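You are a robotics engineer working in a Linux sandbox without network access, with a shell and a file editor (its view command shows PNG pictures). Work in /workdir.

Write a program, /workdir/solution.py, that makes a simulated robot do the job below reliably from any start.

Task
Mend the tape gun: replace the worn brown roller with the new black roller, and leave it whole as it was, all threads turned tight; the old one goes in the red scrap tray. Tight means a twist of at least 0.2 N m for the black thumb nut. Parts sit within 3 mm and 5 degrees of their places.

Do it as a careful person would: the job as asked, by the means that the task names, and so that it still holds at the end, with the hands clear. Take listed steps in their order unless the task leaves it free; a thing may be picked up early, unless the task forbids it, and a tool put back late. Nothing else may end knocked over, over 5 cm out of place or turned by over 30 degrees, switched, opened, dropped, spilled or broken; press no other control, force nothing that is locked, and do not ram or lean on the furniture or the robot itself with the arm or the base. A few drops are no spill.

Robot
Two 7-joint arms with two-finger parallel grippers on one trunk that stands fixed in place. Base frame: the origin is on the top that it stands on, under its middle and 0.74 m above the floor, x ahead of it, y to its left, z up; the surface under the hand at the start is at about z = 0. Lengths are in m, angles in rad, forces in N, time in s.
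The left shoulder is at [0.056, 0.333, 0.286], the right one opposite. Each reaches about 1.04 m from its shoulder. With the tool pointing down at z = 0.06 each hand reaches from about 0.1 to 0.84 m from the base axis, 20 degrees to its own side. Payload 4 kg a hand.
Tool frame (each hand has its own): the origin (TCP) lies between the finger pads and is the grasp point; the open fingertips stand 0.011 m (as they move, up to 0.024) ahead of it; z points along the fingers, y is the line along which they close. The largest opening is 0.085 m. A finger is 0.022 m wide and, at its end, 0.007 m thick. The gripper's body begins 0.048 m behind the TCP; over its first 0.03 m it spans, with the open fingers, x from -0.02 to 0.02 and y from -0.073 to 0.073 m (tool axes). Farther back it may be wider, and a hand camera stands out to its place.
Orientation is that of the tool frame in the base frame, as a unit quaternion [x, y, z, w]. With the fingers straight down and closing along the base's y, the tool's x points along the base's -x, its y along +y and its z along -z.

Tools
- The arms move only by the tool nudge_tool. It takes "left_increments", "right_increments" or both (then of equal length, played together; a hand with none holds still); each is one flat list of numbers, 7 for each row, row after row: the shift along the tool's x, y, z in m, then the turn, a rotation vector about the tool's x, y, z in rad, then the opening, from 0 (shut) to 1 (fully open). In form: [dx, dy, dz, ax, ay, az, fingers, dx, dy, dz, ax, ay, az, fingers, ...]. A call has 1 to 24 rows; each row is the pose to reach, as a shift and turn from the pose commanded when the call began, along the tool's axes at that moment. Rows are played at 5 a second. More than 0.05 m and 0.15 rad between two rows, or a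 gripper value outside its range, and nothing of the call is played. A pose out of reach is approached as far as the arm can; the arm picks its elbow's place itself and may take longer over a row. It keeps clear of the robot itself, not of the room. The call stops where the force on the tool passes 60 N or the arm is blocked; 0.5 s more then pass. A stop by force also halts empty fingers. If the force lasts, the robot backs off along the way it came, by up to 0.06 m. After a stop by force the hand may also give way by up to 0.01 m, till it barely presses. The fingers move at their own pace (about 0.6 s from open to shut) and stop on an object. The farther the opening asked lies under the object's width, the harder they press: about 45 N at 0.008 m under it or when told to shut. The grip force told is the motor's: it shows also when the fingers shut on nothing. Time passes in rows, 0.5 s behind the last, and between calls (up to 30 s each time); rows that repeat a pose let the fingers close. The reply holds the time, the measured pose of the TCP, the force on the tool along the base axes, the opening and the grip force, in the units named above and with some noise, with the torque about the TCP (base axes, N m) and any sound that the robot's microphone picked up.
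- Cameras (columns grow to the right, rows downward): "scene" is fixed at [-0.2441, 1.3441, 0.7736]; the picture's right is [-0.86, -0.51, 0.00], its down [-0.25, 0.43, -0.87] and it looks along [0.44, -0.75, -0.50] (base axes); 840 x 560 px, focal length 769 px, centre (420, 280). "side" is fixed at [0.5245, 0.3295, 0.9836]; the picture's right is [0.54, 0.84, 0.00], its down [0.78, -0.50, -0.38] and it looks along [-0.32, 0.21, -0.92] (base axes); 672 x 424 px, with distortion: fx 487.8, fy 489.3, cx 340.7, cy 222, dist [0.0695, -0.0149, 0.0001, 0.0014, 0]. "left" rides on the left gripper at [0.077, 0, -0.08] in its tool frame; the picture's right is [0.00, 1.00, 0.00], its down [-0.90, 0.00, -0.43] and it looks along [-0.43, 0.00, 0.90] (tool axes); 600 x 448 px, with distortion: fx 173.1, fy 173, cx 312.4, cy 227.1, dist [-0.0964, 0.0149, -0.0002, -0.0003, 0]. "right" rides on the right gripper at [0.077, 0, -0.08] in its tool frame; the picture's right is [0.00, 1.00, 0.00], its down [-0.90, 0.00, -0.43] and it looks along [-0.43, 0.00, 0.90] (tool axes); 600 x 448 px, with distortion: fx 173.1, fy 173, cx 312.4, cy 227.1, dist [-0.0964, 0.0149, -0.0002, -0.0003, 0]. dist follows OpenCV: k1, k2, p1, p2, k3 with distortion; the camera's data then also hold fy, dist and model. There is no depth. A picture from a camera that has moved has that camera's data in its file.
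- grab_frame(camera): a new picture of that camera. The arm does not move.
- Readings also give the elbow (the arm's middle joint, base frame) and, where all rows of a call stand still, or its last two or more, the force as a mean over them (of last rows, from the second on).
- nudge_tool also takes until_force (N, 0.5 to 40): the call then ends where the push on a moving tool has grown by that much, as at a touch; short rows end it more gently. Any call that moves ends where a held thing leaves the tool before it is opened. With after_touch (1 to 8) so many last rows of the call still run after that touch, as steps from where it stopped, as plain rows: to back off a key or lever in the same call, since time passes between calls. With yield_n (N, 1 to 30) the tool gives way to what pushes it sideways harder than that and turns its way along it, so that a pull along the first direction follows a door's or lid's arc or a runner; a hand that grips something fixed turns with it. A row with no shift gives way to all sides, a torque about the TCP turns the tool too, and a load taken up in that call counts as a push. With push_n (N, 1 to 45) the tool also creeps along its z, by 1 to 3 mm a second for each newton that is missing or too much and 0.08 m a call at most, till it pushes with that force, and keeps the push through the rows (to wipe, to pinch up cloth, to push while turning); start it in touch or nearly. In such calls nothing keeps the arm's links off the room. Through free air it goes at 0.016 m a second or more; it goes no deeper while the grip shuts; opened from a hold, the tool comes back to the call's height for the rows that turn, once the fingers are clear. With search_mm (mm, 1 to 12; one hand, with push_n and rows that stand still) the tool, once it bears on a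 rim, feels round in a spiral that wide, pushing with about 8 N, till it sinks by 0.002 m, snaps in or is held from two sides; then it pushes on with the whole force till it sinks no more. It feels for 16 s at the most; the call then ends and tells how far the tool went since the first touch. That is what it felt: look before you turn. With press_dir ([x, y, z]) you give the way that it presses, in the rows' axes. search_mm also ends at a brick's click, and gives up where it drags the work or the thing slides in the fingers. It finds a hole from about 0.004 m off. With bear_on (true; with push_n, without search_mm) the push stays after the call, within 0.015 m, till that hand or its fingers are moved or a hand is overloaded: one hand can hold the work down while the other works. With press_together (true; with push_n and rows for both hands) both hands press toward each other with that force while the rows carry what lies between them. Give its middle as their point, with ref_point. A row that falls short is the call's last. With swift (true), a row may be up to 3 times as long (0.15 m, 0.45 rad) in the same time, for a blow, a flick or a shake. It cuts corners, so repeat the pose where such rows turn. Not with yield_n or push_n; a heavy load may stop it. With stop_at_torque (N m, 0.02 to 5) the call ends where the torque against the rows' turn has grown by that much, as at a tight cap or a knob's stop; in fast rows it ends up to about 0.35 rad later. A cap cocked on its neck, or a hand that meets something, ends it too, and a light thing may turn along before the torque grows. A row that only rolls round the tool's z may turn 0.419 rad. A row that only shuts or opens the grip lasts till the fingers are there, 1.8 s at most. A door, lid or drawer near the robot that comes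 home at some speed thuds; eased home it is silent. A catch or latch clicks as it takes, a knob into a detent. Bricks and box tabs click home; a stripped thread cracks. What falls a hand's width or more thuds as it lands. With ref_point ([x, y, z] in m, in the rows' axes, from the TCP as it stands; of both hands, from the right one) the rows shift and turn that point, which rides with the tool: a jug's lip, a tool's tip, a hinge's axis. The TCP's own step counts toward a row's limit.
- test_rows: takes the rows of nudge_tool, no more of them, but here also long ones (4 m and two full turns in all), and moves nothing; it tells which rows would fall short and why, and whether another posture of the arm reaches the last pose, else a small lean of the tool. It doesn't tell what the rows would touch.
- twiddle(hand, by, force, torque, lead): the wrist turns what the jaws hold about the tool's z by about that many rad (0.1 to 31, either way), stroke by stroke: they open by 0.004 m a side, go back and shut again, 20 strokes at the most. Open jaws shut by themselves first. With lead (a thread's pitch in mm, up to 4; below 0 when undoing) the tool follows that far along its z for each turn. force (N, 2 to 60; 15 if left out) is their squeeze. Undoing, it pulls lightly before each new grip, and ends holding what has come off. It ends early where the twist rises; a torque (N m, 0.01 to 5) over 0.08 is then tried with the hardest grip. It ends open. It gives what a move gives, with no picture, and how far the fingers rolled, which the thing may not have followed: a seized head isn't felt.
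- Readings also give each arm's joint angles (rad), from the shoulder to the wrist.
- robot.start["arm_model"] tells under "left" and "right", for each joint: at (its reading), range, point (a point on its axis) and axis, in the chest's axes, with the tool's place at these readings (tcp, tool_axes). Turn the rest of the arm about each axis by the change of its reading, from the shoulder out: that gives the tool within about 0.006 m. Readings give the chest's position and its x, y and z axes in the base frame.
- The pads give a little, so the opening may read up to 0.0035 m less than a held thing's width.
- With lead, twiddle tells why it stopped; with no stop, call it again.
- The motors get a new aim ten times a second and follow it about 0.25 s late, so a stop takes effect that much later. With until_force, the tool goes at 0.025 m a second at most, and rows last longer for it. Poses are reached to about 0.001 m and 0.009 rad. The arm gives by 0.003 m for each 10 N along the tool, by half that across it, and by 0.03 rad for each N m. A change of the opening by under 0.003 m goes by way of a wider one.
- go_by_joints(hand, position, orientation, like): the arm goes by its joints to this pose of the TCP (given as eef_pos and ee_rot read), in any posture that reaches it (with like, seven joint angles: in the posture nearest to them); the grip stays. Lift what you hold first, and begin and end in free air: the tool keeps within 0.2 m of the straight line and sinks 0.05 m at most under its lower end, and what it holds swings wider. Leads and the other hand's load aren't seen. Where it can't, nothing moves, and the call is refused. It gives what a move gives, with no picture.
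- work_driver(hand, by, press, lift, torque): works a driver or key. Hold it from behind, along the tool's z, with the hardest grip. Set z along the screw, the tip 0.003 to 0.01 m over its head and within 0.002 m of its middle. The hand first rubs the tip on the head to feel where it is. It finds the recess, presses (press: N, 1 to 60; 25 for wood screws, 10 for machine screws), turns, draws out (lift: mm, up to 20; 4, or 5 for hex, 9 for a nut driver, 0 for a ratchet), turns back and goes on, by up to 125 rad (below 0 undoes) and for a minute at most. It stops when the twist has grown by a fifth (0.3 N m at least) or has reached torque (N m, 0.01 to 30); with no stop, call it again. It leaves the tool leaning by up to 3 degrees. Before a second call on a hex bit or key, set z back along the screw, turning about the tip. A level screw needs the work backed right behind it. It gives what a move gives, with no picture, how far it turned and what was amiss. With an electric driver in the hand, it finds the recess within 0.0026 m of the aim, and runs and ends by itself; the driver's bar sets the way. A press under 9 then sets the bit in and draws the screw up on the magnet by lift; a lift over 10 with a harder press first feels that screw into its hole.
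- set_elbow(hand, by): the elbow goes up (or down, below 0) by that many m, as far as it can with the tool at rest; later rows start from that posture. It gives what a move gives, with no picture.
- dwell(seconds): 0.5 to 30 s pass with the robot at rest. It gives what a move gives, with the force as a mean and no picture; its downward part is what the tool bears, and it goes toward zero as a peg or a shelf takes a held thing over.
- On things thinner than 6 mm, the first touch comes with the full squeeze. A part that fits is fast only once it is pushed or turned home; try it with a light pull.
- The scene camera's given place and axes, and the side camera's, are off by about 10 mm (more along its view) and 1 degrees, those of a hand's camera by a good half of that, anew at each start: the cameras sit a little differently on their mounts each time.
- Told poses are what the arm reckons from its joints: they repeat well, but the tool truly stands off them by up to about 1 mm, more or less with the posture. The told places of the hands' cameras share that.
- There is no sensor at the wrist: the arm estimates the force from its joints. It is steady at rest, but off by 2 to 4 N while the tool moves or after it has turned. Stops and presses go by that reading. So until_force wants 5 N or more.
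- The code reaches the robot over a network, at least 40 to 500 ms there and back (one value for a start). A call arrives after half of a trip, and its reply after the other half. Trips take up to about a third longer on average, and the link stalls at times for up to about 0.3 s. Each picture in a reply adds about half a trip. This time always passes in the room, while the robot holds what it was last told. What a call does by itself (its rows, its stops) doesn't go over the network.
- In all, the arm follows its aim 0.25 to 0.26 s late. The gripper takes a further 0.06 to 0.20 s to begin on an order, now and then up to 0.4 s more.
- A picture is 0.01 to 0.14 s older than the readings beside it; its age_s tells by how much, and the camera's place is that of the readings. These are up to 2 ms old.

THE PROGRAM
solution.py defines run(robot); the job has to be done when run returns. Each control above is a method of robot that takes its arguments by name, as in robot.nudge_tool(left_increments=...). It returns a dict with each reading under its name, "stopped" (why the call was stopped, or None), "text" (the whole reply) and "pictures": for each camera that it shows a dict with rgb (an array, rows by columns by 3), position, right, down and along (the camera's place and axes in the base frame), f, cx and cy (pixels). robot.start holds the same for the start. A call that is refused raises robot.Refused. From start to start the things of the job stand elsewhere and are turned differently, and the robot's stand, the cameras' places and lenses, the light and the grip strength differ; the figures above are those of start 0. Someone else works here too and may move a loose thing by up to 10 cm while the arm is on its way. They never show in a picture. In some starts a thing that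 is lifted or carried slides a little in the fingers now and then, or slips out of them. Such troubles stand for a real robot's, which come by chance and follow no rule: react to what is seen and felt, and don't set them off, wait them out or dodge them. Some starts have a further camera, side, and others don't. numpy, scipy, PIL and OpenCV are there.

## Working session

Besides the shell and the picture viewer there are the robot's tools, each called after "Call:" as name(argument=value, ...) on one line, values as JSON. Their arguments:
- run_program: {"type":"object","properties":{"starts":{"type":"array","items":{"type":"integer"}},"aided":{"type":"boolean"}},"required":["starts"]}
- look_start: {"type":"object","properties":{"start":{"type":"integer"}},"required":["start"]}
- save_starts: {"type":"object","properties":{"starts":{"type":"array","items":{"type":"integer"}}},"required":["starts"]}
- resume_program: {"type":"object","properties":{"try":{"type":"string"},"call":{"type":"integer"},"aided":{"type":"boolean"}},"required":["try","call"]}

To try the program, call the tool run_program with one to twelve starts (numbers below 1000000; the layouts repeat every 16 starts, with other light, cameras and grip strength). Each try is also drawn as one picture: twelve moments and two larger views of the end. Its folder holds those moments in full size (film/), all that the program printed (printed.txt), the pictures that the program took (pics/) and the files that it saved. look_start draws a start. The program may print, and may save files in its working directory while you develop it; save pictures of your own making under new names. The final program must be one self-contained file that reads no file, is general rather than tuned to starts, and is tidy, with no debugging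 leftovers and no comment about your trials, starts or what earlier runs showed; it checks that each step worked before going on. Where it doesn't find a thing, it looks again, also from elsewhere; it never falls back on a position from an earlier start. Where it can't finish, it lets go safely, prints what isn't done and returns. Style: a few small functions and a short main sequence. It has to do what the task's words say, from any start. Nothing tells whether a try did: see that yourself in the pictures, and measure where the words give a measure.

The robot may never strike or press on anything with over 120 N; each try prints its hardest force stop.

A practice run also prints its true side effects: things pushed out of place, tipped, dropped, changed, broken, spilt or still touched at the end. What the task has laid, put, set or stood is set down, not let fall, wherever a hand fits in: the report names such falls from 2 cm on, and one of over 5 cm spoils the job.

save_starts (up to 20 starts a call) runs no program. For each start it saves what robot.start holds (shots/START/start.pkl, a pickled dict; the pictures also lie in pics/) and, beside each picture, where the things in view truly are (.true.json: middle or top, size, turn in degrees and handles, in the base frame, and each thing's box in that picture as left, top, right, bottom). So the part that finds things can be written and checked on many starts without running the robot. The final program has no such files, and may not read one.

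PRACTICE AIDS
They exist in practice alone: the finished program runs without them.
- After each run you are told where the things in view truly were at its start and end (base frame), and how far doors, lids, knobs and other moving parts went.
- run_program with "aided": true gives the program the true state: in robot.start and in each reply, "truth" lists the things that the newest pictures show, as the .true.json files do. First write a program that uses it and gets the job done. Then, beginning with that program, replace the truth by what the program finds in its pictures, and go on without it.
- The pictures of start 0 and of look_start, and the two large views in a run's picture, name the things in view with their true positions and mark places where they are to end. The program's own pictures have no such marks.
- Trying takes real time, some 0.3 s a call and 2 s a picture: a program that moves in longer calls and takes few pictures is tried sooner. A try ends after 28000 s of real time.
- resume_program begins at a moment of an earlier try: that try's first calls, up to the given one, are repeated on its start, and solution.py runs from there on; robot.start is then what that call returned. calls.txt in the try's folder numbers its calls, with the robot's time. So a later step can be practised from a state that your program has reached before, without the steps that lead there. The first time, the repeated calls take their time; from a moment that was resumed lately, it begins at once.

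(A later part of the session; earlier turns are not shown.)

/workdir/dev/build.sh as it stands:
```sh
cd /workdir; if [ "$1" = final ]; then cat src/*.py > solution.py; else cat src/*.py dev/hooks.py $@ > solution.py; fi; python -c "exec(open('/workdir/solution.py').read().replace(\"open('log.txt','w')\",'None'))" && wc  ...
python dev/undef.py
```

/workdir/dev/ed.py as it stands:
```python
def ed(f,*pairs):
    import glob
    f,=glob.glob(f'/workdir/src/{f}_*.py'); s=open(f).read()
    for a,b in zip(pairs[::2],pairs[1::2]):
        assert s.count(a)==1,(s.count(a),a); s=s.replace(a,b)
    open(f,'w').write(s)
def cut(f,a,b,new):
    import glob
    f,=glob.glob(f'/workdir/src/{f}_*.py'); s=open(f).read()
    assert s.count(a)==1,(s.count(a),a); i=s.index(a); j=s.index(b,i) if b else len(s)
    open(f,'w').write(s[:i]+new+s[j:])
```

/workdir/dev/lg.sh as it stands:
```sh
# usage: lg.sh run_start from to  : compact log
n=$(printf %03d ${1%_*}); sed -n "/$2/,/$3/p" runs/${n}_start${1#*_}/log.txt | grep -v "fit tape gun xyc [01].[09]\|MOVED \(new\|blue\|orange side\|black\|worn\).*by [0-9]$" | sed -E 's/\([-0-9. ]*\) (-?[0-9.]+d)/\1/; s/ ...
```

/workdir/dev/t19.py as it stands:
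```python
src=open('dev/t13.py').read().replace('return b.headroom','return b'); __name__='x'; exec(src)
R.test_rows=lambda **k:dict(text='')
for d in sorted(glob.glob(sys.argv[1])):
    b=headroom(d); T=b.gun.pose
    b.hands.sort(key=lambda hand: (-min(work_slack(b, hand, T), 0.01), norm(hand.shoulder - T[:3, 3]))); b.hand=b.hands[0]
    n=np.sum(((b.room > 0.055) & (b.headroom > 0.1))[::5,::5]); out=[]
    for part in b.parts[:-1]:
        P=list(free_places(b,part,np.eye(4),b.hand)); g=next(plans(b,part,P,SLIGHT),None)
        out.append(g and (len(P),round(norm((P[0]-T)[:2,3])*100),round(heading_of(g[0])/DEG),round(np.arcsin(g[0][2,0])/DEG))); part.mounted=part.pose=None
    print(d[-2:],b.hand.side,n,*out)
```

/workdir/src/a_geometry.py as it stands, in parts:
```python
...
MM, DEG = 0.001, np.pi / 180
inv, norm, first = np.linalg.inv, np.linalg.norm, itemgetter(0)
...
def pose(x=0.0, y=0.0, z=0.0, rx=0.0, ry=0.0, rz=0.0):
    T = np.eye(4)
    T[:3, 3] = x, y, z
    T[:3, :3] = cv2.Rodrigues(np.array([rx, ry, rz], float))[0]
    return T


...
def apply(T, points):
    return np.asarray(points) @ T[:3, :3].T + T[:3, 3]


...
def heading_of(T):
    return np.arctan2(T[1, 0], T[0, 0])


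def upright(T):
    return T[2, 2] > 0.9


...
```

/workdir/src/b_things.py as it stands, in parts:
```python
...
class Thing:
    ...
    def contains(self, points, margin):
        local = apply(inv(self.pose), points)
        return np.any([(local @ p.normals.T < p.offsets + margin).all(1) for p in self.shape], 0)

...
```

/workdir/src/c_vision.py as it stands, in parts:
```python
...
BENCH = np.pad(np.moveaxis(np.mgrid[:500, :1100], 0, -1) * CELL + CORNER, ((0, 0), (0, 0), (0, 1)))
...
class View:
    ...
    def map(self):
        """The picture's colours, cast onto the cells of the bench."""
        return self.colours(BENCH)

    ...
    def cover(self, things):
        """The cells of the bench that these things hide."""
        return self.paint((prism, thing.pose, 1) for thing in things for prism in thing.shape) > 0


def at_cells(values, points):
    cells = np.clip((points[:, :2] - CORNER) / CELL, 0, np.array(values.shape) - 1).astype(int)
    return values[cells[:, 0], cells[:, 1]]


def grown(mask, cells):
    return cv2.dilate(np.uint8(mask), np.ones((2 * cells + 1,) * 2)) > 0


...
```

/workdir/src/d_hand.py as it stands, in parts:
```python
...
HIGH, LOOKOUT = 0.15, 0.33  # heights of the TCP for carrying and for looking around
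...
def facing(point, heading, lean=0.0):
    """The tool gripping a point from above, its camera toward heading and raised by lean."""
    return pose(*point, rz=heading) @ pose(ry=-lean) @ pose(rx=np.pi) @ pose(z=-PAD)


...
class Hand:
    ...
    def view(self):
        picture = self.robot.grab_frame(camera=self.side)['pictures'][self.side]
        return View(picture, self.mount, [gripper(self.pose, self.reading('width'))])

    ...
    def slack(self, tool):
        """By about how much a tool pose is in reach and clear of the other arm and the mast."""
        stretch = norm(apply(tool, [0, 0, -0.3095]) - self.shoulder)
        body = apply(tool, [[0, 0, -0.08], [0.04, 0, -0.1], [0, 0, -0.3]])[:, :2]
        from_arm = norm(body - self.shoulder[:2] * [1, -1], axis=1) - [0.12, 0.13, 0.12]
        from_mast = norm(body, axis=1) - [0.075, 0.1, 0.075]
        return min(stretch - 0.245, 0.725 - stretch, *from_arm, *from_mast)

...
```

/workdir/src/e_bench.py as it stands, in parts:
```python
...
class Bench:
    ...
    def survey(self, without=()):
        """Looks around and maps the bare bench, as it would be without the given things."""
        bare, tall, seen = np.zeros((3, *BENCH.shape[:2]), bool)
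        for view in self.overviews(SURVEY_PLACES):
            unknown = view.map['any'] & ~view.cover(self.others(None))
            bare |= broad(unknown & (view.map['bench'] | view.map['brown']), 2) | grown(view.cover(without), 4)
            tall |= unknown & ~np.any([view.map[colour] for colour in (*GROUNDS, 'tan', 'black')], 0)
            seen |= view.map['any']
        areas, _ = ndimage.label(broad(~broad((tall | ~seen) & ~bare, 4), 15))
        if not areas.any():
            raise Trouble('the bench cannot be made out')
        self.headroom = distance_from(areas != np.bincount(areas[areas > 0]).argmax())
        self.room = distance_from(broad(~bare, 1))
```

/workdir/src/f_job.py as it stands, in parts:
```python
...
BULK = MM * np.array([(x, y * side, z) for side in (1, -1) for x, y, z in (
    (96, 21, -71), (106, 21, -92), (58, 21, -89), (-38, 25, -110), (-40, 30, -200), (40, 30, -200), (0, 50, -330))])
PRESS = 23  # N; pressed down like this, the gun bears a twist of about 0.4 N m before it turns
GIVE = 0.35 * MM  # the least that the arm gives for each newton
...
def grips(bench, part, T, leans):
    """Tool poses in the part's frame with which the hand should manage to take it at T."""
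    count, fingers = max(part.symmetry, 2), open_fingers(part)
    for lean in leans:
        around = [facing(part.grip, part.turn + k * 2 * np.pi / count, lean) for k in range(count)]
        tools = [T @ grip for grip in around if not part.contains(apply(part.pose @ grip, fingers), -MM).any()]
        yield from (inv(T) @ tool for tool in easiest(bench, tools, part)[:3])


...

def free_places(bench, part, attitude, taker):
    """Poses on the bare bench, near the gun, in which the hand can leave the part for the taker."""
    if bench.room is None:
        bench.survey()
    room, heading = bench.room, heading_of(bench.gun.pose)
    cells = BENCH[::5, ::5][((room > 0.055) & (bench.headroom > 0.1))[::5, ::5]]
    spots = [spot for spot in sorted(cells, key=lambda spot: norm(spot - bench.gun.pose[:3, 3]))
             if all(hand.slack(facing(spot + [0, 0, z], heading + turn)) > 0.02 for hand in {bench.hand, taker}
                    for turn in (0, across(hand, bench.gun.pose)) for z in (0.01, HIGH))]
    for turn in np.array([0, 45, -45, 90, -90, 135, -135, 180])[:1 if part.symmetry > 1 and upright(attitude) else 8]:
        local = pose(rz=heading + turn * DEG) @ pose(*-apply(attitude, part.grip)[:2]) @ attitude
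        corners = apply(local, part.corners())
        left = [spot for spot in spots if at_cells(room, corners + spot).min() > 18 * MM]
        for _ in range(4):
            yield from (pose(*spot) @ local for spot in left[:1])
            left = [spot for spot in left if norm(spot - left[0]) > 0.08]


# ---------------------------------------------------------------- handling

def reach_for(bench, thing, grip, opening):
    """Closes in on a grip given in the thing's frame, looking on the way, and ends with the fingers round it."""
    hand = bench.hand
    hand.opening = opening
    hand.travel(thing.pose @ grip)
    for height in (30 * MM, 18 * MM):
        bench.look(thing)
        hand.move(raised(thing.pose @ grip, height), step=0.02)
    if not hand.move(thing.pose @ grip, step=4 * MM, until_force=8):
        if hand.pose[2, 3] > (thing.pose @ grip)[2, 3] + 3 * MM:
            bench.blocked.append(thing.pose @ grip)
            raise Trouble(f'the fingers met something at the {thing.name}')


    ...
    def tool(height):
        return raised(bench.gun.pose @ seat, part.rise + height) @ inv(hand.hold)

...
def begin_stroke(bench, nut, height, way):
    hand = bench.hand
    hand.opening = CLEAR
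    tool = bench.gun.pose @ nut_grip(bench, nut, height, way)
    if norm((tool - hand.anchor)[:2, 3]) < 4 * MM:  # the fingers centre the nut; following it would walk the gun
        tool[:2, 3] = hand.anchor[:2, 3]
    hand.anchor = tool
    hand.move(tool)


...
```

```bash
cd /workdir && python - <<'E'
exec(open('dev/ed.py').read())
ed('e',"view.map['brown']), 2) | grown(view.cover(without), 4)\n","view.map['brown']), 2)\n            bare |= grown(view.cover(without), 4)\n")
ed('f',"(-38, 25, -110), (-40, 30, -200)","(-38, 25, -110),\n    (-40, 30, -200)",
"""        tools = [T @ grip for grip in around if not part.contains(""","""        tools = [T @ grip for grip in around
                 if not part.contains(""",
'''"""Closes in on a grip given in the thing's frame, looking on the way, and ends with the fingers round it."""''','''"""Brings the open fingers to a grip given in the thing's frame, looking on the way."""''',
"""    if norm((tool - hand.anchor)[:2, 3]) < 4 * MM:  # the fingers centre the nut; following it would walk the gun
        tool[:2, 3] = hand.anchor[:2, 3]
""","""    if norm((tool - hand.anchor)[:2, 3]) < 4 * MM:
        tool[:2, 3] = hand.anchor[:2, 3]  # the fingers centre the nut; following it would walk the gun
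""","0.01), norm(hand.shoulder - T[:3, 3])))","0.01),\n                                       norm(hand.shoulder - T[:3, 3])))")
cut('f',"def free_places","# ---------------------------------------------------------------- handling",'''def free_spots(bench, hands):
    """Points on the bare bench that these hands reach, the nearest to the gun first."""
    if bench.room is None:
        bench.survey()
    gun = bench.gun.pose
    spots = BENCH[::5, ::5][((bench.room > 0.055) & (bench.headroom > 0.1))[::5, ::5]]
    return [spot for spot in sorted(spots, key=lambda spot: norm(spot - gun[:3, 3]))
            if all(hand.slack(facing(spot + [0, 0, z], heading_of(gun) + turn)) > 0.02
                   for hand in hands for turn in (0, across(hand, gun)) for z in (0.01, HIGH))]


def free_places(bench, part, attitude, taker):
    """Poses on the bare bench in which the hand can leave the part for the taker."""
    spots, heading = free_spots(bench, {bench.hand, taker}), heading_of(bench.gun.pose)
    for turn in [0] if part.symmetry > 1 and upright(attitude) else [0, 45, -45, 90, -90, 135, -135, 180]:
        local = pose(rz=heading + turn * DEG) @ pose(*-apply(attitude, part.grip)[:2]) @ attitude
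        corners = apply(local, part.corners())
        left = [spot for spot in spots if at_cells(bench.room, corners + spot).min() > 18 * MM]
        for _ in range(4):
            yield from (pose(*spot) @ local for spot in left[:1])
            left = [spot for spot in left if norm(spot - left[0]) > 0.08]


''')
import glob
for i,f in enumerate(sorted(glob.glob('src/*.py'))):
    s=open(f).read().strip('\n')+'\n'; open(f,'w').write(('\n\n' if i else '')+s)
E
sh dev/build.sh; python dev/t19.py 'runs/023_start2*'
```

```text
1318 solution.py
21 right 2113 (4, 11, 90, 0) (4, 11, 90, 0) (32, 14, 90, 0) (32, 12, 0, 0) (4, 11, 60, 0)
22 left 1562 (4, 12, -90, 0) (4, 12, -90, 0) (32, 13, -90, 0) (32, 11, 0, 0) (4, 12, 0, 0)
25 right 693 (4, 12, 90, 0) (4, 12, 90, 0) (32, 13, 90, 0) (32, 13, 0, 0) (4, 12, 60, 0)
29 left 1130 (4, 11, -90, 0) (4, 11, -90, 0) (32, 12, -90, 0) (32, 12, 0, 0) (4, 11, -60, 0)
```

Call:
run_program(starts=[65,66,67,68,69,71,73,74,75,77,78,79], aided=true)

```text
start 65: the program ran to its end; ended at 1654 s after 1044 calls; force stops 0; side effects: none; picture: runs/027_start65/film.png
truly, at the start (base frame, m): orange tape gun middle [0.335, 0.27, 0.036], turned 0.0 degrees; new black roller middle [0.278, 0.474, 0.027], turned -134.0 degrees; blue guard middle [0.263, 0.305, 0.029], turned 0.0 degrees; orange side cover middle [0.268, 0.299, 0.063], turned 0.0 degrees; black thumb nut middle [0.279, 0.341, 0.065], turned 0.0 degrees; black thumb nut middle [0.279, 0.257, 0.065], turned 0.0 degrees; worn brown roller middle [0.253, 0.297, 0.027], turned 0.0 degrees; red scrap tray top [0.211, 0.065, 0.004], turned -113.0 degrees; red scrap tray middle [0.211, 0.065, 0.011], turned -113.0 degrees; tape gun leaflet middle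 [0.561, 0.247, 0.133], turned -88.0 degrees; green spares tray middle [0.242, 0.485, 0.011], turned -72.0 degrees; thermal printer middle [0.31, -0.275, 0.068], turned -90.0 degrees
truly, at the end (base frame, m): orange tape gun middle [0.336, 0.269, 0.036], turned -1.0 degrees; new black roller middle [0.255, 0.298, 0.027], turned -120.0 degrees; blue guard middle [0.265, 0.305, 0.029], turned -1.0 degrees; orange side cover middle [0.269, 0.299, 0.063], turned -1.0 degrees; black thumb nut middle [0.281, 0.341, 0.065], turned -13.0 degrees; black thumb nut middle [0.28, 0.257, 0.065], turned -5.0 degrees; worn brown roller middle [0.212, 0.065, 0.027], turned -7.0 degrees; red scrap tray top [0.211, 0.065, 0.004], turned -113.0 degrees; tape gun leaflet middle [0.561, 0.247, 0.133], turned -88.0 degrees; red scrap tray middle [0.211, 0.065, 0.011], turned -113.0 degrees; green spares tray middle [0.242, 0.485, 0.011], turned -72.0 degrees
put_on: the new roller did not sit in its place

start 66: the program ran to its end; ended at 1165 s after 968 calls; force stops 0; side effects: none; picture: runs/027_start66/film.png
truly, at the start (base frame, m): orange tape gun middle [0.19, 0.078, 0.036], turned -5.0 degrees; new black roller middle [0.144, 0.261, 0.023], turned 107.0 degrees; blue guard middle [0.121, 0.119, 0.029], turned -5.0 degrees; orange side cover middle [0.125, 0.112, 0.063], turned -5.0 degrees; black thumb nut middle [0.14, 0.153, 0.065], turned -5.0 degrees; black thumb nut middle [0.133, 0.069, 0.065], turned -5.0 degrees; worn brown roller middle [0.11, 0.111, 0.027], turned -5.0 degrees; red scrap tray top [0.288, -0.172, 0.004], turned -88.0 degrees; tape gun leaflet middle [0.557, 0.091, 0.133], turned -84.0 degrees; red scrap tray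 middle [0.288, -0.172, 0.011], turned -88.0 degrees; green spares tray middle [0.264, 0.33, 0.011], turned -92.0 degrees
truly, at the end (base frame, m): orange tape gun middle [0.182, 0.057, 0.036], turned -12.0 degrees; new black roller middle [0.107, 0.1, 0.027], turned 139.0 degrees; blue guard middle [0.119, 0.106, 0.029], turned -12.0 degrees; orange side cover middle [0.122, 0.099, 0.063], turned -12.0 degrees; black thumb nut middle [0.141, 0.138, 0.065], turned -24.0 degrees; black thumb nut middle [0.124, 0.055, 0.065], turned -19.0 degrees; worn brown roller middle [0.287, -0.172, 0.027], turned -24.0 degrees; red scrap tray top [0.288, -0.172, 0.004], turned -88.0 degrees; green spares tray middle [0.264, 0.33, 0.011], turned -92.0 degrees; red scrap tray middle [0.288, -0.172, 0.011], turned -88.0 degrees
screw_on: the tape gun was not seen where it had been

start 67: the program ran to its end; ended at 689 s after 513 calls; force stops 0; side effects: none; picture: runs/027_start67/film.png
truly, at the start (base frame, m): orange tape gun middle [0.283, 0.228, 0.036], turned -5.0 degrees; new black roller middle [0.275, 0.444, 0.023], turned -133.0 degrees; blue guard middle [0.214, 0.269, 0.029], turned -5.0 degrees; orange side cover middle [0.219, 0.262, 0.063], turned -5.0 degrees; black thumb nut middle [0.233, 0.303, 0.065], turned -5.0 degrees; black thumb nut middle [0.226, 0.219, 0.065], turned -5.0 degrees; worn brown roller middle [0.204, 0.261, 0.027], turned -5.0 degrees; red scrap tray top [0.195, 0.022, 0.004], turned -86.0 degrees; tape gun leaflet middle [0.523, 0.245, 0.133], turned -90.0 degrees; red scrap tray middle [0.195, 0.022, 0.011], turned -86.0 degrees; green spares tray middle [0.176, 0.444, 0.011], turned -102.0 degrees
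truly, at the end (base frame, m): orange tape gun middle [0.282, 0.235, 0.036], turned 3.0 degrees; new black roller middle [0.199, 0.258, 0.027], turned -116.0 degrees; blue guard middle [0.209, 0.267, 0.029], turned 3.0 degrees; orange side cover middle [0.213, 0.259, 0.063], turned 2.0 degrees; black thumb nut middle [0.233, 0.291, 0.066], turned 28.0 degrees; black thumb nut middle [0.12, 0.15, 0.007], turned -16.0 degrees; worn brown roller middle [0.196, 0.021, 0.027], turned -8.0 degrees; red scrap tray top [0.195, 0.022, 0.004], turned -86.0 degrees; tape gun leaflet middle [0.523, 0.245, 0.133], turned -90.0 degrees; green spares tray middle [0.176, 0.444, 0.011], turned -102.0 degrees; red scrap tray middle [0.195, 0.022, 0.011], turned -86.0 degrees
put_on: the side cover was not seen where it had been
screw_on: the thumb nut does not show in its place
screw_on: the thumb nut does not show in its place
screw_on: the thumb nut does not show in its place
screw_on: the thumb nut does not show in its place
screw_on: the thumb nut does not show in its place
screw_on: the thumb nut does not show in its place
Not done: screw on the thumb nut
Not done: screw on the thumb nut
Not done: tighten the thumb nut
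Not done: tighten the thumb nut
Not done: put back the tape gun

start 68: the program ran to its end; ended at 1368 s after 983 calls; force stops 0; side effects: none; picture: runs/027_start68/film.png
truly, at the start (base frame, m): orange tape gun middle [0.315, -0.115, 0.036], turned -10.0 degrees; new black roller middle [0.115, -0.055, 0.023], turned 86.0 degrees; blue guard middle [0.25, -0.067, 0.029], turned -10.0 degrees; orange side cover middle [0.254, -0.075, 0.063], turned -10.0 degrees; black thumb nut middle [0.272, -0.035, 0.065], turned -10.0 degrees; black thumb nut middle [0.258, -0.118, 0.065], turned -10.0 degrees; worn brown roller middle [0.239, -0.074, 0.027], turned -10.0 degrees; red scrap tray top [0.218, -0.354, 0.004], turned -63.0 degrees; tape gun leaflet middle [0.563, -0.114, 0.133], turned -86.0 degrees; thermal printer middle [0.31, -0.675, 0.068], turned -90.0 degrees; red scrap tray middle [0.218, -0.354, 0.011], turned -63.0 degrees; green spares tray middle [0.21, 0.092, 0.011], turned -83.0 degrees
truly, at the end (base frame, m): orange tape gun middle [0.316, -0.115, 0.036], turned -10.0 degrees; new black roller middle [0.24, -0.074, 0.027], turned 32.0 degrees; blue guard middle [0.251, -0.068, 0.029], turned -10.0 degrees; orange side cover middle [0.254, -0.074, 0.063], turned -10.0 degrees; black thumb nut middle [0.273, -0.035, 0.065], turned 158.0 degrees; black thumb nut middle [0.258, -0.118, 0.065], turned -30.0 degrees; worn brown roller middle [0.217, -0.353, 0.027], turned -109.0 degrees; red scrap tray top [0.218, -0.354, 0.004], turned -63.0 degrees; tape gun leaflet middle [0.563, -0.114, 0.133], turned -86.0 degrees; green spares tray middle [0.21, 0.092, 0.011], turned -83.0 degrees; red scrap tray middle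 [0.218, -0.354, 0.011], turned -63.0 degrees

start 69: the program ran to its end; ended at 1356 s after 997 calls; force stops 0; side effects: none; picture: runs/027_start69/film.png
truly, at the start (base frame, m): orange tape gun middle [0.234, 0.241, 0.036], turned 0.0 degrees; new black roller middle [0.344, 0.392, 0.023], turned -18.0 degrees; blue guard middle [0.161, 0.276, 0.029], turned 0.0 degrees; orange side cover middle [0.166, 0.27, 0.063], turned 0.0 degrees; black thumb nut middle [0.177, 0.312, 0.065], turned 0.0 degrees; black thumb nut middle [0.178, 0.228, 0.065], turned 0.0 degrees; worn brown roller middle [0.151, 0.268, 0.027], turned 0.0 degrees; red scrap tray top [0.179, 0.004, 0.004], turned -129.0 degrees; tape gun leaflet middle [0.493, 0.316, 0.133], turned -93.0 degrees; red scrap tray middle [0.179, 0.004, 0.011], turned -129.0 degrees; green spares tray middle [0.177, 0.462, 0.011], turned -64.0 degrees
truly, at the end (base frame, m): orange tape gun middle [0.234, 0.241, 0.036], turned 0.0 degrees; new black roller middle [0.152, 0.269, 0.027], turned -19.0 degrees; blue guard middle [0.162, 0.277, 0.029], turned 0.0 degrees; orange side cover middle [0.166, 0.27, 0.063], turned 0.0 degrees; black thumb nut middle [0.178, 0.313, 0.065], turned -5.0 degrees; black thumb nut middle [0.178, 0.229, 0.065], turned -5.0 degrees; worn brown roller middle [0.18, 0.004, 0.027], turned -7.0 degrees; red scrap tray top [0.179, 0.004, 0.004], turned -129.0 degrees; tape gun leaflet middle [0.493, 0.316, 0.133], turned -93.0 degrees; green spares tray middle [0.177, 0.462, 0.011], turned -64.0 degrees; red scrap tray middle [0.179, 0.004, 0.011], turned -129.0 degrees

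start 71: the program ran to its end; ended at 1289 s after 1008 calls; force stops 0; side effects: none; picture: runs/027_start71/film.png
truly, at the start (base frame, m): orange tape gun middle [0.234, 0.171, 0.036], turned -5.0 degrees; new black roller middle [0.386, 0.324, 0.023], turned 98.0 degrees; blue guard middle [0.165, 0.213, 0.029], turned -5.0 degrees; orange side cover middle [0.17, 0.206, 0.063], turned -5.0 degrees; black thumb nut middle [0.184, 0.247, 0.065], turned -5.0 degrees; black thumb nut middle [0.177, 0.163, 0.065], turned -5.0 degrees; worn brown roller middle [0.155, 0.205, 0.027], turned -5.0 degrees; red scrap tray top [0.219, -0.036, 0.004], turned -94.0 degrees; red scrap tray middle [0.219, -0.036, 0.011], turned -94.0 degrees; tape gun leaflet middle [0.604, 0.228, 0.133], turned -86.0 degrees; green spares tray middle [0.256, 0.394, 0.011], turned -96.0 degrees
truly, at the end (base frame, m): orange tape gun middle [0.236, 0.172, 0.036], turned -7.0 degrees; new black roller middle [0.157, 0.208, 0.027], turned 121.0 degrees; blue guard middle [0.168, 0.215, 0.029], turned -7.0 degrees; orange side cover middle [0.172, 0.208, 0.063], turned -8.0 degrees; black thumb nut middle [0.188, 0.249, 0.065], turned -13.0 degrees; black thumb nut middle [0.179, 0.165, 0.065], turned -12.0 degrees; worn brown roller middle [0.219, -0.037, 0.027], turned -4.0 degrees; red scrap tray top [0.217, -0.038, 0.004], turned -95.0 degrees; green spares tray middle [0.256, 0.394, 0.011], turned -96.0 degrees; red scrap tray middle [0.217, -0.038, 0.011], turned -95.0 degrees
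put_on: the side cover was not seen where it had been

start 73: the program ran to its end; ended at 1194 s after 1015 calls; force stops 0; side effects: none; picture: runs/027_start73/film.png
truly, at the start (base frame, m): orange tape gun middle [0.214, 0.076, 0.036], turned -9.0 degrees; new black roller middle [0.188, 0.264, 0.023], turned 147.0 degrees; blue guard middle [0.148, 0.123, 0.029], turned -9.0 degrees; orange side cover middle [0.152, 0.115, 0.063], turned -9.0 degrees; black thumb nut middle [0.17, 0.155, 0.065], turned -9.0 degrees; black thumb nut middle [0.156, 0.072, 0.065], turned -9.0 degrees; worn brown roller middle [0.137, 0.116, 0.027], turned -9.0 degrees; red scrap tray top [0.292, -0.167, 0.004], turned -83.0 degrees; tape gun leaflet middle [0.486, 0.092, 0.133], turned -86.0 degrees; green spares tray middle [0.309, 0.297, 0.011], turned -89.0 degrees; red scrap tray middle [0.292, -0.167, 0.011], turned -83.0 degrees
truly, at the end (base frame, m): orange tape gun middle [0.218, 0.062, 0.036], turned -10.0 degrees; new black roller middle [0.142, 0.103, 0.027], turned 135.0 degrees; blue guard middle [0.153, 0.109, 0.029], turned -10.0 degrees; orange side cover middle [0.157, 0.102, 0.063], turned -9.0 degrees; black thumb nut middle [0.175, 0.142, 0.065], turned -23.0 degrees; black thumb nut middle [0.16, 0.059, 0.065], turned 11.0 degrees; worn brown roller middle [0.291, -0.167, 0.027], turned -37.0 degrees; red scrap tray top [0.292, -0.167, 0.004], turned -83.0 degrees; tape gun leaflet middle [0.486, 0.092, 0.133], turned -86.0 degrees; green spares tray middle [0.309, 0.297, 0.011], turned -89.0 degrees; red scrap tray middle [0.292, -0.167, 0.011], turned -83.0 degrees
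screw_on: the thumb nut does not go onto its pins

start 74: the program ran to its end; ended at 1198 s after 1000 calls; force stops 0; side effects: none; picture: runs/027_start74/film.png
truly, at the start (base frame, m): orange tape gun middle [0.287, 0.47, 0.036], turned 1.0 degrees; new black roller middle [0.406, 0.624, 0.023], turned 14.0 degrees; blue guard middle [0.214, 0.504, 0.029], turned 1.0 degrees; orange side cover middle [0.219, 0.497, 0.063], turned 1.0 degrees; black thumb nut middle [0.229, 0.54, 0.065], turned 1.0 degrees; black thumb nut middle [0.231, 0.456, 0.065], turned 1.0 degrees; worn brown roller middle [0.204, 0.495, 0.027], turned 1.0 degrees; red scrap tray top [0.298, 0.248, 0.004], turned -66.0 degrees; thermal printer middle [0.31, -0.075, 0.068], turned -90.0 degrees; tape gun leaflet middle [0.56, 0.41, 0.133], turned -89.0 degrees; red scrap tray middle [0.298, 0.248, 0.011], turned -66.0 degrees; green spares tray middle [0.235, 0.699, 0.011], turned -65.0 degrees; green plug middle [0.14, -0.161, 0.005], turned 0.0 degrees
truly, at the end (base frame, m): orange tape gun middle [0.29, 0.47, 0.036], turned 0.0 degrees; new black roller middle [0.207, 0.497, 0.027], turned 0.0 degrees; blue guard middle [0.218, 0.505, 0.029], turned 0.0 degrees; orange side cover middle [0.222, 0.499, 0.063], turned 0.0 degrees; black thumb nut middle [0.233, 0.541, 0.065], turned -10.0 degrees; black thumb nut middle [0.234, 0.457, 0.065], turned -22.0 degrees; worn brown roller middle [0.298, 0.248, 0.027], turned -80.0 degrees; red scrap tray top [0.298, 0.248, 0.004], turned -66.0 degrees; small computer middle [0.295, -0.4, 0.036], turned -90.0 degrees; green spares tray middle [0.235, 0.699, 0.011], turned -65.0 degrees; tape gun leaflet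 middle [0.56, 0.41, 0.133], turned -89.0 degrees; thermal printer middle [0.31, -0.075, 0.068], turned -90.0 degrees; red scrap tray middle [0.298, 0.248, 0.011], turned -66.0 degrees; postal scale middle [0.3, -0.565, 0.04], turned -90.0 degrees

start 75: the program ran to its end; ended at 1214 s after 1013 calls; force stops 0; side effects: none; picture: runs/027_start75/film.png
truly, at the start (base frame, m): orange tape gun middle [0.269, 0.093, 0.036], turned -1.0 degrees; new black roller middle [0.189, 0.244, 0.023], turned -141.0 degrees; blue guard middle [0.197, 0.129, 0.029], turned -1.0 degrees; orange side cover middle [0.202, 0.123, 0.063], turned -1.0 degrees; black thumb nut middle [0.213, 0.165, 0.065], turned -1.0 degrees; black thumb nut middle [0.212, 0.081, 0.065], turned -1.0 degrees; worn brown roller middle [0.187, 0.121, 0.027], turned -1.0 degrees; red scrap tray top [0.288, -0.147, 0.004], turned -58.0 degrees; red scrap tray middle [0.288, -0.147, 0.011], turned -58.0 degrees; tape gun leaflet middle [0.591, 0.179, 0.133], turned -79.0 degrees; green spares tray middle [0.307, 0.296, 0.011], turned -98.0 degrees
truly, at the end (base frame, m): orange tape gun middle [0.27, 0.092, 0.036], turned -1.0 degrees; new black roller middle [0.189, 0.121, 0.027], turned -153.0 degrees; blue guard middle [0.199, 0.129, 0.029], turned -1.0 degrees; orange side cover middle [0.203, 0.123, 0.063], turned -2.0 degrees; black thumb nut middle [0.216, 0.164, 0.065], turned -61.0 degrees; black thumb nut middle [0.214, 0.08, 0.065], turned 7.0 degrees; worn brown roller middle [0.289, -0.147, 0.027], turned -27.0 degrees; red scrap tray top [0.288, -0.147, 0.004], turned -58.0 degrees; thermal printer middle [0.31, -0.475, 0.068], turned -90.0 degrees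; green spares tray middle [0.307, 0.296, 0.011], turned -98.0 degrees; red scrap tray middle [0.288, -0.147, 0.011], turned -58.0 degrees; tape gun leaflet middle [0.591, 0.179, 0.133], turned -79.0 degrees
screw_on: the thumb nut was not seen where it had been

start 77: the program ran to its end; ended at 1353 s after 994 calls; force stops 0; side effects: none; picture: runs/027_start77/film.png
truly, at the start (base frame, m): orange tape gun middle [0.285, 0.073, 0.036], turned -4.0 degrees; new black roller middle [0.323, 0.405, 0.023], turned -39.0 degrees; blue guard middle [0.216, 0.114, 0.029], turned -4.0 degrees; orange side cover middle [0.22, 0.107, 0.063], turned -4.0 degrees; black thumb nut middle [0.234, 0.148, 0.065], turned -4.0 degrees; black thumb nut middle [0.228, 0.064, 0.065], turned -4.0 degrees; worn brown roller middle [0.205, 0.106, 0.027], turned -4.0 degrees; red scrap tray top [0.291, -0.146, 0.004], turned -109.0 degrees; tape gun leaflet middle [0.563, 0.019, 0.133], turned -88.0 degrees; red scrap tray middle [0.291, -0.146, 0.011], turned -109.0 degrees; green spares tray middle [0.249, 0.274, 0.011], turned -88.0 degrees
truly, at the end (base frame, m): orange tape gun middle [0.286, 0.072, 0.036], turned -5.0 degrees; new black roller middle [0.206, 0.107, 0.027], turned -89.0 degrees; blue guard middle [0.217, 0.114, 0.029], turned -5.0 degrees; orange side cover middle [0.221, 0.107, 0.063], turned -6.0 degrees; black thumb nut middle [0.237, 0.148, 0.065], turned -16.0 degrees; black thumb nut middle [0.229, 0.064, 0.065], turned -24.0 degrees; worn brown roller middle [0.291, -0.147, 0.027], turned -19.0 degrees; red scrap tray top [0.291, -0.146, 0.004], turned -109.0 degrees; thermal printer middle [0.31, -0.475, 0.068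], turned -90.0 degrees; green spares tray middle [0.249, 0.274, 0.011], turned -88.0 degrees; tape gun leaflet middle [0.563, 0.019, 0.133], turned -88.0 degrees; red scrap tray middle [0.291, -0.146, 0.011], turned -109.0 degrees
put_back: the tape gun was not seen where it had been
put_back: the tape gun was not seen where it had been

start 78: the program ran to its end; ended at 1500 s after 1001 calls; force stops 0; side effects: none; picture: runs/027_start78/film.png
truly, at the start (base frame, m): orange tape gun middle [0.22, 0.135, 0.036], turned 0.0 degrees; new black roller middle [0.157, 0.449, 0.023], turned -56.0 degrees; blue guard middle [0.148, 0.171, 0.029], turned 0.0 degrees; orange side cover middle [0.153, 0.164, 0.063], turned 0.0 degrees; black thumb nut middle [0.164, 0.206, 0.065], turned 0.0 degrees; black thumb nut middle [0.164, 0.122, 0.065], turned 0.0 degrees; worn brown roller middle [0.138, 0.162, 0.027], turned 0.0 degrees; red scrap tray top [0.241, -0.076, 0.004], turned -100.0 degrees; tape gun leaflet middle [0.505, 0.127, 0.133], turned -102.0 degrees; red scrap tray middle [0.241, -0.076, 0.011], turned -100.0 degrees; green spares tray middle [0.257, 0.366, 0.011], turned -96.0 degrees
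truly, at the end (base frame, m): orange tape gun middle [0.22, 0.134, 0.036], turned -1.0 degrees; new black roller middle [0.138, 0.163, 0.027], turned 47.0 degrees; blue guard middle [0.148, 0.171, 0.029], turned -1.0 degrees; orange side cover middle [0.153, 0.164, 0.063], turned -2.0 degrees; black thumb nut middle [0.165, 0.206, 0.065], turned -14.0 degrees; black thumb nut middle [0.164, 0.123, 0.065], turned -23.0 degrees; worn brown roller middle [0.242, -0.076, 0.027], turned 5.0 degrees; red scrap tray top [0.241, -0.076, 0.004], turned -100.0 degrees; green spares tray middle [0.257, 0.366, 0.011], turned -96.0 degrees; tape gun leaflet middle [0.505, 0.127, 0.133], turned -102.0 degrees; red scrap tray middle [0.241, -0.076, 0.011], turned -100.0 degrees

start 79: the program ran to its end; ended at 1293 s after 956 calls; force stops 0; side effects: none; picture: runs/027_start79/film.png
truly, at the start (base frame, m): orange tape gun middle [0.311, 0.188, 0.036], turned 4.0 degrees; new black roller middle [0.405, 0.431, 0.023], turned 70.0 degrees; blue guard middle [0.236, 0.218, 0.029], turned 4.0 degrees; orange side cover middle [0.242, 0.212, 0.063], turned 4.0 degrees; black thumb nut middle [0.25, 0.255, 0.065], turned 4.0 degrees; black thumb nut middle [0.256, 0.171, 0.065], turned 4.0 degrees; worn brown roller middle [0.227, 0.209, 0.027], turned 4.0 degrees; red scrap tray top [0.232, -0.037, 0.004], turned -108.0 degrees; tape gun leaflet middle [0.555, 0.146, 0.133], turned -93.0 degrees; green spares tray middle [0.233, 0.396, 0.011], turned -98.0 degrees; red scrap tray middle [0.232, -0.037, 0.011], turned -108.0 degrees
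truly, at the end (base frame, m): orange tape gun middle [0.298, 0.181, 0.036], turned -5.0 degrees; new black roller middle [0.219, 0.215, 0.027], turned 20.0 degrees; blue guard middle [0.23, 0.222, 0.029], turned -5.0 degrees; orange side cover middle [0.234, 0.216, 0.063], turned -5.0 degrees; black thumb nut middle [0.249, 0.257, 0.065], turned -16.0 degrees; black thumb nut middle [0.241, 0.173, 0.065], turned -27.0 degrees; worn brown roller middle [0.232, -0.037, 0.027], turned -18.0 degrees; red scrap tray top [0.232, -0.037, 0.004], turned -108.0 degrees; tape gun leaflet middle [0.555, 0.146, 0.133], turned -93.0 degrees; green spares tray middle [0.233, 0.396, 0.011], turned -98.0 degrees; red scrap tray middle [0.232, -0.037, 0.011], turned -108.0 degrees
```

```bash
cd /workdir; sed -n '/STEP screw_on/,$p' runs/027_start67/log.txt | head -24 | cut -c1-330; echo; sed -n '/STEP screw_on/,/does not go/p' runs/027_start73/log.txt | tac | sed '/STEP screw_on/q' | tac | head -26 | cut -c1-330
```

```text
[473 641s] STEP screw_on thumb nut rt 1280
[479 646s]   p139 fit thumb nut xy 1.00 (199.5 149.8 0.0) 0.5d tilt 0.0 err (0.5 -0.2 -0.5) true -22d 0 
[481 648s]   p140 fit thumb nut xy 1.00 (199.3 149.1 0.0) 0.5d tilt 0.0 err (0.3 -0.9 -0.5) true -22d 0 
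[484 652s]   TAKE  (199.3 149.1 0.0) 0.5d tilt 0.0 err (0.3 0.1 -0.5) true -22d 0 tool (199.6 149.4 26.2) h 46 lean -0 w 0.0239 g 43.8
[485 655s]   CARRY thumb nut 1 goals -> (221.9 297.0 123.6) 49.6d tilt 0.3 err (-0.2 0.0 0.1) true 27d 1 h 95 lean -0
[486 655s]   p141 fit thumb nut xzb 0.96 (221.9 297.2 124.9) 49.6d tilt 2.1 err (-0.1 -0.1 1.4) true 27d 1 
[486 655s]   p141 fit tape gun xyc 0.99 (226.3 254.4 0.0) 5.4d tilt 0.0 err (0.9 -0.3 0.0) true 6d 0 
[488 658s]   p142 fit thumb nut xzb 0.75 (222.3 296.2 76.7) 50.7d tilt 1.2 err (0.3 0.0 1.2) true 28d 2 
[488 658s]   p142 fit tape gun xyc 0.98 (226.9 254.4 0.0) 5.2d tilt 0.0 err (1.4 -0.5 0.0) true 6d 0 
[491 662s]    call {'until_force': 5} (223.3 297.3 97.2) F [0.1, -0.1, 0.5] T 0.02 w 0.0239 43.1 STOP 
[492 675s]    MOVED new black roller [0.199, 0.258, 0.027] -116.0 0 by 8
[492 675s]    MOVED blue guard [0.209, 0.267, 0.029] 3.0 0 by 8
[492 675s]    MOVED orange side cover [0.214, 0.259, 0.063] 2.0 0 by 5
[492 675s]    call {'push_n': 8, 'search_mm': 3} (232.3 293.2 84.8) F [0.6, 0.3, 2.2] T -0.08 w 0.0239 43.9 STOP ['the right tool went since the first touch: [0.009, -0.0041, -0.0121]', 'stopped in row 2 (right hand): it sank and bears again, or is held from two sides; the commanded pose is now the measured one']
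[492 675s]   FEED True (232.4 291.8 60.3) 50.3d tilt 0.2 err (-0.6 -0.2 0.8) true 28d 1 tool (232.3 293.2 84.8) h 95 lean -3 w 0.0239 g 43.9
[493 676s]   SLIDE_HOME True (232.6 291.7 63.2) 50.3d tilt 0.2 err (-0.4 0.7 1.7) true 28d 1 tool (232.5 293.1 87.7) h 95 lean -3 w 0.0239 g 43.6
[496 678s]   p143 fit tape gun xyc 0.96 (226.1 261.0 0.0) 2.5d tilt 0.0 err (1.5 -0.6 0.0) true 3d 0 
[496 678s]   p143 fit thumb nut xyz 0.20 (224.3 303.0 72.2) 2.5d tilt 0.0 err (-8.7 12.0 12.7) true 28d 1 
[496 678s] !! screw_on: the thumb nut does not show in its place
[499 680s]   p144 fit tape gun xyc 0.99 (226.3 261.1 0.0) 2.5d tilt 0.0 err (1.6 -0.5 0.0) true 3d 0 
[499 680s]   p144 fit thumb nut xyz 0.12 (224.4 303.0 62.3) 2.5d tilt 0.0 err (-8.6 12.0 2.8) true 28d 1 
[499 680s] !! screw_on: the thumb nut does not show in its place
[502 681s]   p145 fit tape gun xyc 0.98 (226.1 260.9 0.0) 2.6d tilt 0.0 err (1.5 -0.7 0.0) true 3d 0 
[502 681s]   p145 fit thumb nut xyz 0.20 (224.2 302.8 74.2) 2.6d tilt 0.0 err (-8.8 11.8 14.7) true 28d 1 

[591 789s] STEP screw_on thumb nut rt 1615
[597 796s]   p173 fit thumb nut xy 1.00 (60.4 128.7 0.0) 7.3d tilt 0.0 err (1.4 -0.3 -0.5) true -16d 0 
[599 799s]   p174 fit thumb nut xy 1.00 (60.3 128.7 0.0) 7.3d tilt 0.0 err (1.3 -0.3 -0.5) true -16d 0 
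[602 802s]   TAKE  (60.3 128.7 0.0) 7.3d tilt 0.0 err (1.3 -0.3 -0.5) true -16d 0 tool (60.0 128.8 25.8) h 7 lean 0 w 0.024 g 37.9
[603 806s]   CARRY thumb nut 1 goals -> (160.2 61.1 124.4) 94.9d tilt 0.2 err (0.2 1.1 -0.1) true 72d 0 h 95 lean 0
[604 806s]   p175 fit thumb nut xzb 0.82 (160.2 61.2 125.9) 94.9d tilt 2.6 err (0.2 0.9 1.4) true 72d 0 
[604 806s]   p175 fit tape gun xyc 0.98 (155.4 104.2 0.0) 4.9d tilt 0.0 err (0.8 0.0 0.0) true 5d 0 
[606 809s]   p176 fit thumb nut xzb 0.61 (158.2 62.7 75.9) 94.8d tilt 0.2 err (0.2 0.7 1.4) true 72d 3 
[606 809s]   p176 fit tape gun xyc 0.96 (155.9 104.4 0.0) 4.9d tilt 0.0 err (1.3 0.2 0.0) true 5d 0 
[609 812s]   FEED True (159.5 61.5 65.9) 94.8d tilt 0.3 err (0.5 0.4 1.4) true 72d 0 tool (159.4 62.1 90.3) h 95 lean -2 w 0.024 g 38.0
[610 813s]   SLIDE_HOME True (159.4 61.7 65.9) 94.8d tilt 0.3 err (0.4 0.6 1.4) true 72d 0 tool (159.3 62.3 90.3) h 95 lean -2 w 0.024 g 37.2
[613 816s]   p177 fit tape gun xyc 0.98 (156.2 103.3 0.0) 5.4d tilt 0.0 err (1.8 0.6 0.0) true 6d 0 
[613 816s]   p177 fit thumb nut xyz 0.98 (160.4 61.5 65.4) 5.4d tilt 0.0 err (1.4 0.5 0.9) true 72d 0 
[615 818s]   p178 fit tape gun xyc 0.93 (156.0 102.5 0.0) 5.8d tilt 0.0 err (1.7 0.1 0.0) true 6d 0 
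[617 819s]   p179 fit tape gun xyc 0.93 (156.8 103.4 0.0) 5.4d tilt 0.0 err (2.4 0.7 0.0) true 6d 0 
[622 828s]   p180 fit tape gun xyc 0.83 (158.3 105.7 0.0) 5.1d tilt 0.0 err (1.8 0.7 0.0) true 6d 0 
[625 832s]   p181 fit tape gun xyc 0.89 (157.1 104.4 0.0) 5.2d tilt 0.0 err (1.6 0.5 0.0) true 6d 0 
[628 838s]   p182 fit tape gun xyc 0.89 (157.1 104.8 0.0) 5.0d tilt 0.0 err (1.5 0.7 0.0) true 5d 0 
[630 842s]    MOVED orange tape gun [0.218, 0.077, 0.036] 8.0 0 by 5
[630 842s]    MOVED new black roller [0.133, 0.093, 0.027] 153.0 0 by 8
[630 842s]    MOVED blue guard [0.142, 0.102, 0.029] 8.0 0 by 8
[630 842s]    MOVED orange side cover [0.147, 0.096, 0.063] 8.0 1 by 8
[630 842s]    MOVED black thumb nut [0.153, 0.14, 0.067] 119.0 0 by 6
[630 842s]    MOVED black thumb nut [0.164, 0.056, 0.07] 75.0 0 by 7
[631 842s]   p183 fit tape gun xyc 0.90 (159.8 99.2 0.0) 7.2d tilt 0.0 err (1.1 0.4 0.0) true 8d 0 
[634 847s]   p184 fit tape gun xyc 0.88 (160.4 100.3 0.0) 7.1d tilt 0.0 err (1.6 0.3 0.0) true 8d 0 
```

```bash
cd /workdir && W=250 sh dev/lg.sh 27_65 "STEP put_on new" "did not sit" | head -30; echo; grep -B12 "screw_on: the tape gun" runs/027_start66/log.txt | cut -c1-200; echo; sed -n '/STEP put_back/,$p' runs/027_start77/log.txt | cut -c1-140 | head -24; sed -n '/STEP put_back/,$p' runs/027_start66/log.txt | cut -c1-140 | head
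```

```text
[419 705s] STEP put_on new roller rt 1299
[425 712s] p126 fit new roller xy 0.95 0.0d err (1.0 0.2 0.0) true -134d 0 
[427 714s] p127 fit new roller xy 0.97 0.0d err (1.1 0.2 0.0) true -134d 0 
[430 720s] TAKE 0.0d err (1.1 0.2 0.0) true -134d 0 tool (275.0 467.6 52.5) h 61 lean 24 w 0.0272 g 37.0
[431 723s] CARRY new roller 1 goals -> 20.3d tilt 0.8 err (1.2 0.2 -0.3) true -114d 1 h 80 lean 24
[432 723s] p128 fit new roller xzb 1.00 20.3d tilt 0.7 err (1.1 0.7 -0.7) true -114d 1 
[434 726s] p129 fit new roller xzb 1.00 20.9d tilt 0.8 err (0.3 -1.0 -5.1) true -113d 1 
[437 732s] FEED True 20.7d tilt 0.3 err (0.6 -1.1 -4.7) true -113d 0 tool (242.5 276.5 107.9) h 81 lean 23 w 0.0272 g 36.7
[438 732s] p130 fit new roller xzb 1.00 20.7d tilt 0.3 err (0.6 -0.8 -5.0) true -113d 0 
[439 738s] SLIDE_HOME True 20.7d tilt 0.3 err (1.3 0.1 -4.8) true -113d 0 tool (243.2 276.4 55.1) h 81 lean 23 w 0.0272 g 37.1
[442 741s] p131 fit new roller xyz 1.00 5.0d err (1.9 0.9 3.4) true -114d 0 
[464 767s] p137 fit tape gun xyzabc 0.96 5.0d tilt 0.9 err (2.3 0.7 -0.6) true 5d 0 
[465 771s] TAKE 5.1d tilt 0.1 err (1.6 1.5 3.1) true -114d 1 tool (244.6 285.6 116.9) h 65 lean -0 w 0.028 g 41.2
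[466 775s] CARRY new roller 4 goals -> -10.2d tilt 0.2 err (1.3 1.2 3.0) true -129d 1 h 50 lean -0
[467 775s] p138 fit new roller xzb 1.00 -10.2d tilt 0.9 err (1.0 1.0 0.2) true -129d 1 
[470 783s] call {'until_force': 5} (300.3 0.5 53.1) F [0.0, -0.4, -0.3] T 0.02 w 0.028 41.7 STOP 
[473 787s] p139 fit new roller xy 1.00 -10.0d err (1.2 -0.0 0.0) true -129d 0 
[473 787s] !! put_on: the new roller did not sit in its place

[624 855s]   p185 fit tape gun xyc 0.80 (129.9 91.7 0.0) 11.3d tilt 0.0 err (-0.3 3.2 0.0) true 14d 0 
[626 860s]    MOVED orange tape gun [0.187, 0.062, 0.036] 2.0 0 by 10
[626 860s]    MOVED new black roller [0.104, 0.086, 0.027] 154.0 0 by 9
[626 860s]    MOVED blue guard [0.114, 0.094, 0.029] 2.0 0 by 6
[626 860s]    MOVED orange side cover [0.119, 0.089, 0.063] 3.0 1 by 6
[626 860s]    MOVED black thumb nut [0.128, 0.13, 0.067] 114.0 0 by 10
[626 860s]    MOVED black thumb nut [0.132, 0.046, 0.067] -147.0 0 by 8
[627 860s]   p186 fit tape gun xyc 0.31 (130.8 86.9 0.0) 3.6d tilt 0.0 err (1.6 -0.6 0.0) true 2d 0 
[634 867s]   p188 fit tape gun xyc 0.91 (130.4 89.0 0.0) 2.4d tilt 0.0 err (0.7 0.2 0.0) true 2d 0 
[634 867s]   p188 fit tape gun xyc 0.90 (130.5 89.0 0.0) 2.4d tilt 0.0 err (0.7 0.2 0.0) true 2d 0 
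[634 867s]   p188 fit tape gun xyc 0.91 (130.5 89.0 0.0) 2.4d tilt 0.0 err (0.7 0.2 0.0) true 2d 0 
[634 867s]   p188 fit tape gun xyc 0.91 (130.5 89.0 0.0) 2.4d tilt 0.0 err (0.7 0.2 0.0) true 2d 0 
[634 867s] !! screw_on: the tape gun was not seen where it had been

[956 1298s] STEP put_back tape gun rt 2890
[957 1300s]  SLIDE (-7.0 -6.4)
[959 1302s]   p318 fit tape gun xyc 0.83 (237.8 112.1 0.0) -35.3d tilt 0.0 err (-0.2 -0.1 0.0) true -35d 0 
[961 1304s]   p319 fit tape gun xyc 0.54 (237.8 113.1 0.0) -35.8d tilt 0.0 err (-0.7 0.7 0.0) true -35d 0 
[968 1311s]   p321 fit tape gun xyc 0.89 (238.5 112.2 0.0) -35.6d tilt 0.0 err (0.2 -0.1 0.0) true -35d 0 
[968 1311s]   p321 fit tape gun xyc 0.89 (238.5 112.2 0.0) -35.6d tilt 0.0 err (0.2 -0.1 0.0) true -35d 0 
[968 1311s]   p321 fit tape gun xyc 0.89 (238.5 112.2 0.0) -35.6d tilt 0.0 err (0.2 -0.1 0.0) true -35d 0 
[968 1311s]   p321 fit tape gun xyc 0.89 (238.5 112.2 0.0) -35.6d tilt 0.0 err (0.2 -0.1 0.0) true -35d 0 
[968 1311s] !! put_back: the tape gun was not seen where it had been
[969 1315s]  SLIDE (-6.9 -6.7)
[971 1319s]   p322 fit tape gun xyc 0.81 (237.9 112.2 0.0) -35.3d tilt 0.0 err (-0.2 -0.0 0.0) true -35d 0 
[973 1321s]   p323 fit tape gun xyc 0.50 (238.4 113.5 0.0) -36.3d tilt 0.0 err (-0.6 0.8 0.0) true -35d 0 
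[980 1328s]   p325 fit tape gun xyc 0.89 (238.3 112.1 0.0) -35.6d tilt 0.0 err (0.0 -0.2 0.0) true -35d 0 
[980 1328s]   p325 fit tape gun xyc 0.89 (238.3 112.1 0.0) -35.5d tilt 0.0 err (0.0 -0.2 0.0) true -35d 0 
[980 1328s]   p325 fit tape gun xyc 0.89 (238.3 112.1 0.0) -35.6d tilt 0.0 err (0.0 -0.2 0.0) true -35d 0 
[980 1328s]   p325 fit tape gun xyc 0.89 (238.3 112.1 0.0) -35.6d tilt 0.0 err (0.0 -0.2 0.0) true -35d 0 
[980 1328s] !! put_back: the tape gun was not seen where it had been
[981 1332s]  SLIDE (-6.8 -6.6)
[983 1336s]   p326 fit tape gun xyc 0.82 (238.0 112.3 0.0) -35.4d tilt 0.0 err (-0.2 0.1 0.0) true -35d 0 
[985 1338s]   p327 fit tape gun xyc 0.56 (237.6 113.6 0.0) -36.1d tilt 0.0 err (-1.2 1.0 0.0) true -35d 0 
[989 1346s]    MOVED orange tape gun [0.286, 0.072, 0.036] -5.0 0 by 25
[989 1346s]    MOVED new black roller [0.206, 0.107, 0.027] -89.0 0 by 23
[989 1346s]    MOVED blue guard [0.217, 0.114, 0.029] -5.0 0 by 19
[989 1346s]    MOVED orange side cover [0.221, 0.107, 0.063] -6.0 0 by 16
[965 1158s] STEP put_back tape gun rt 2605
[966 1160s] STEP withdraw rt 2608
[968 1164s] END rt 2612
```

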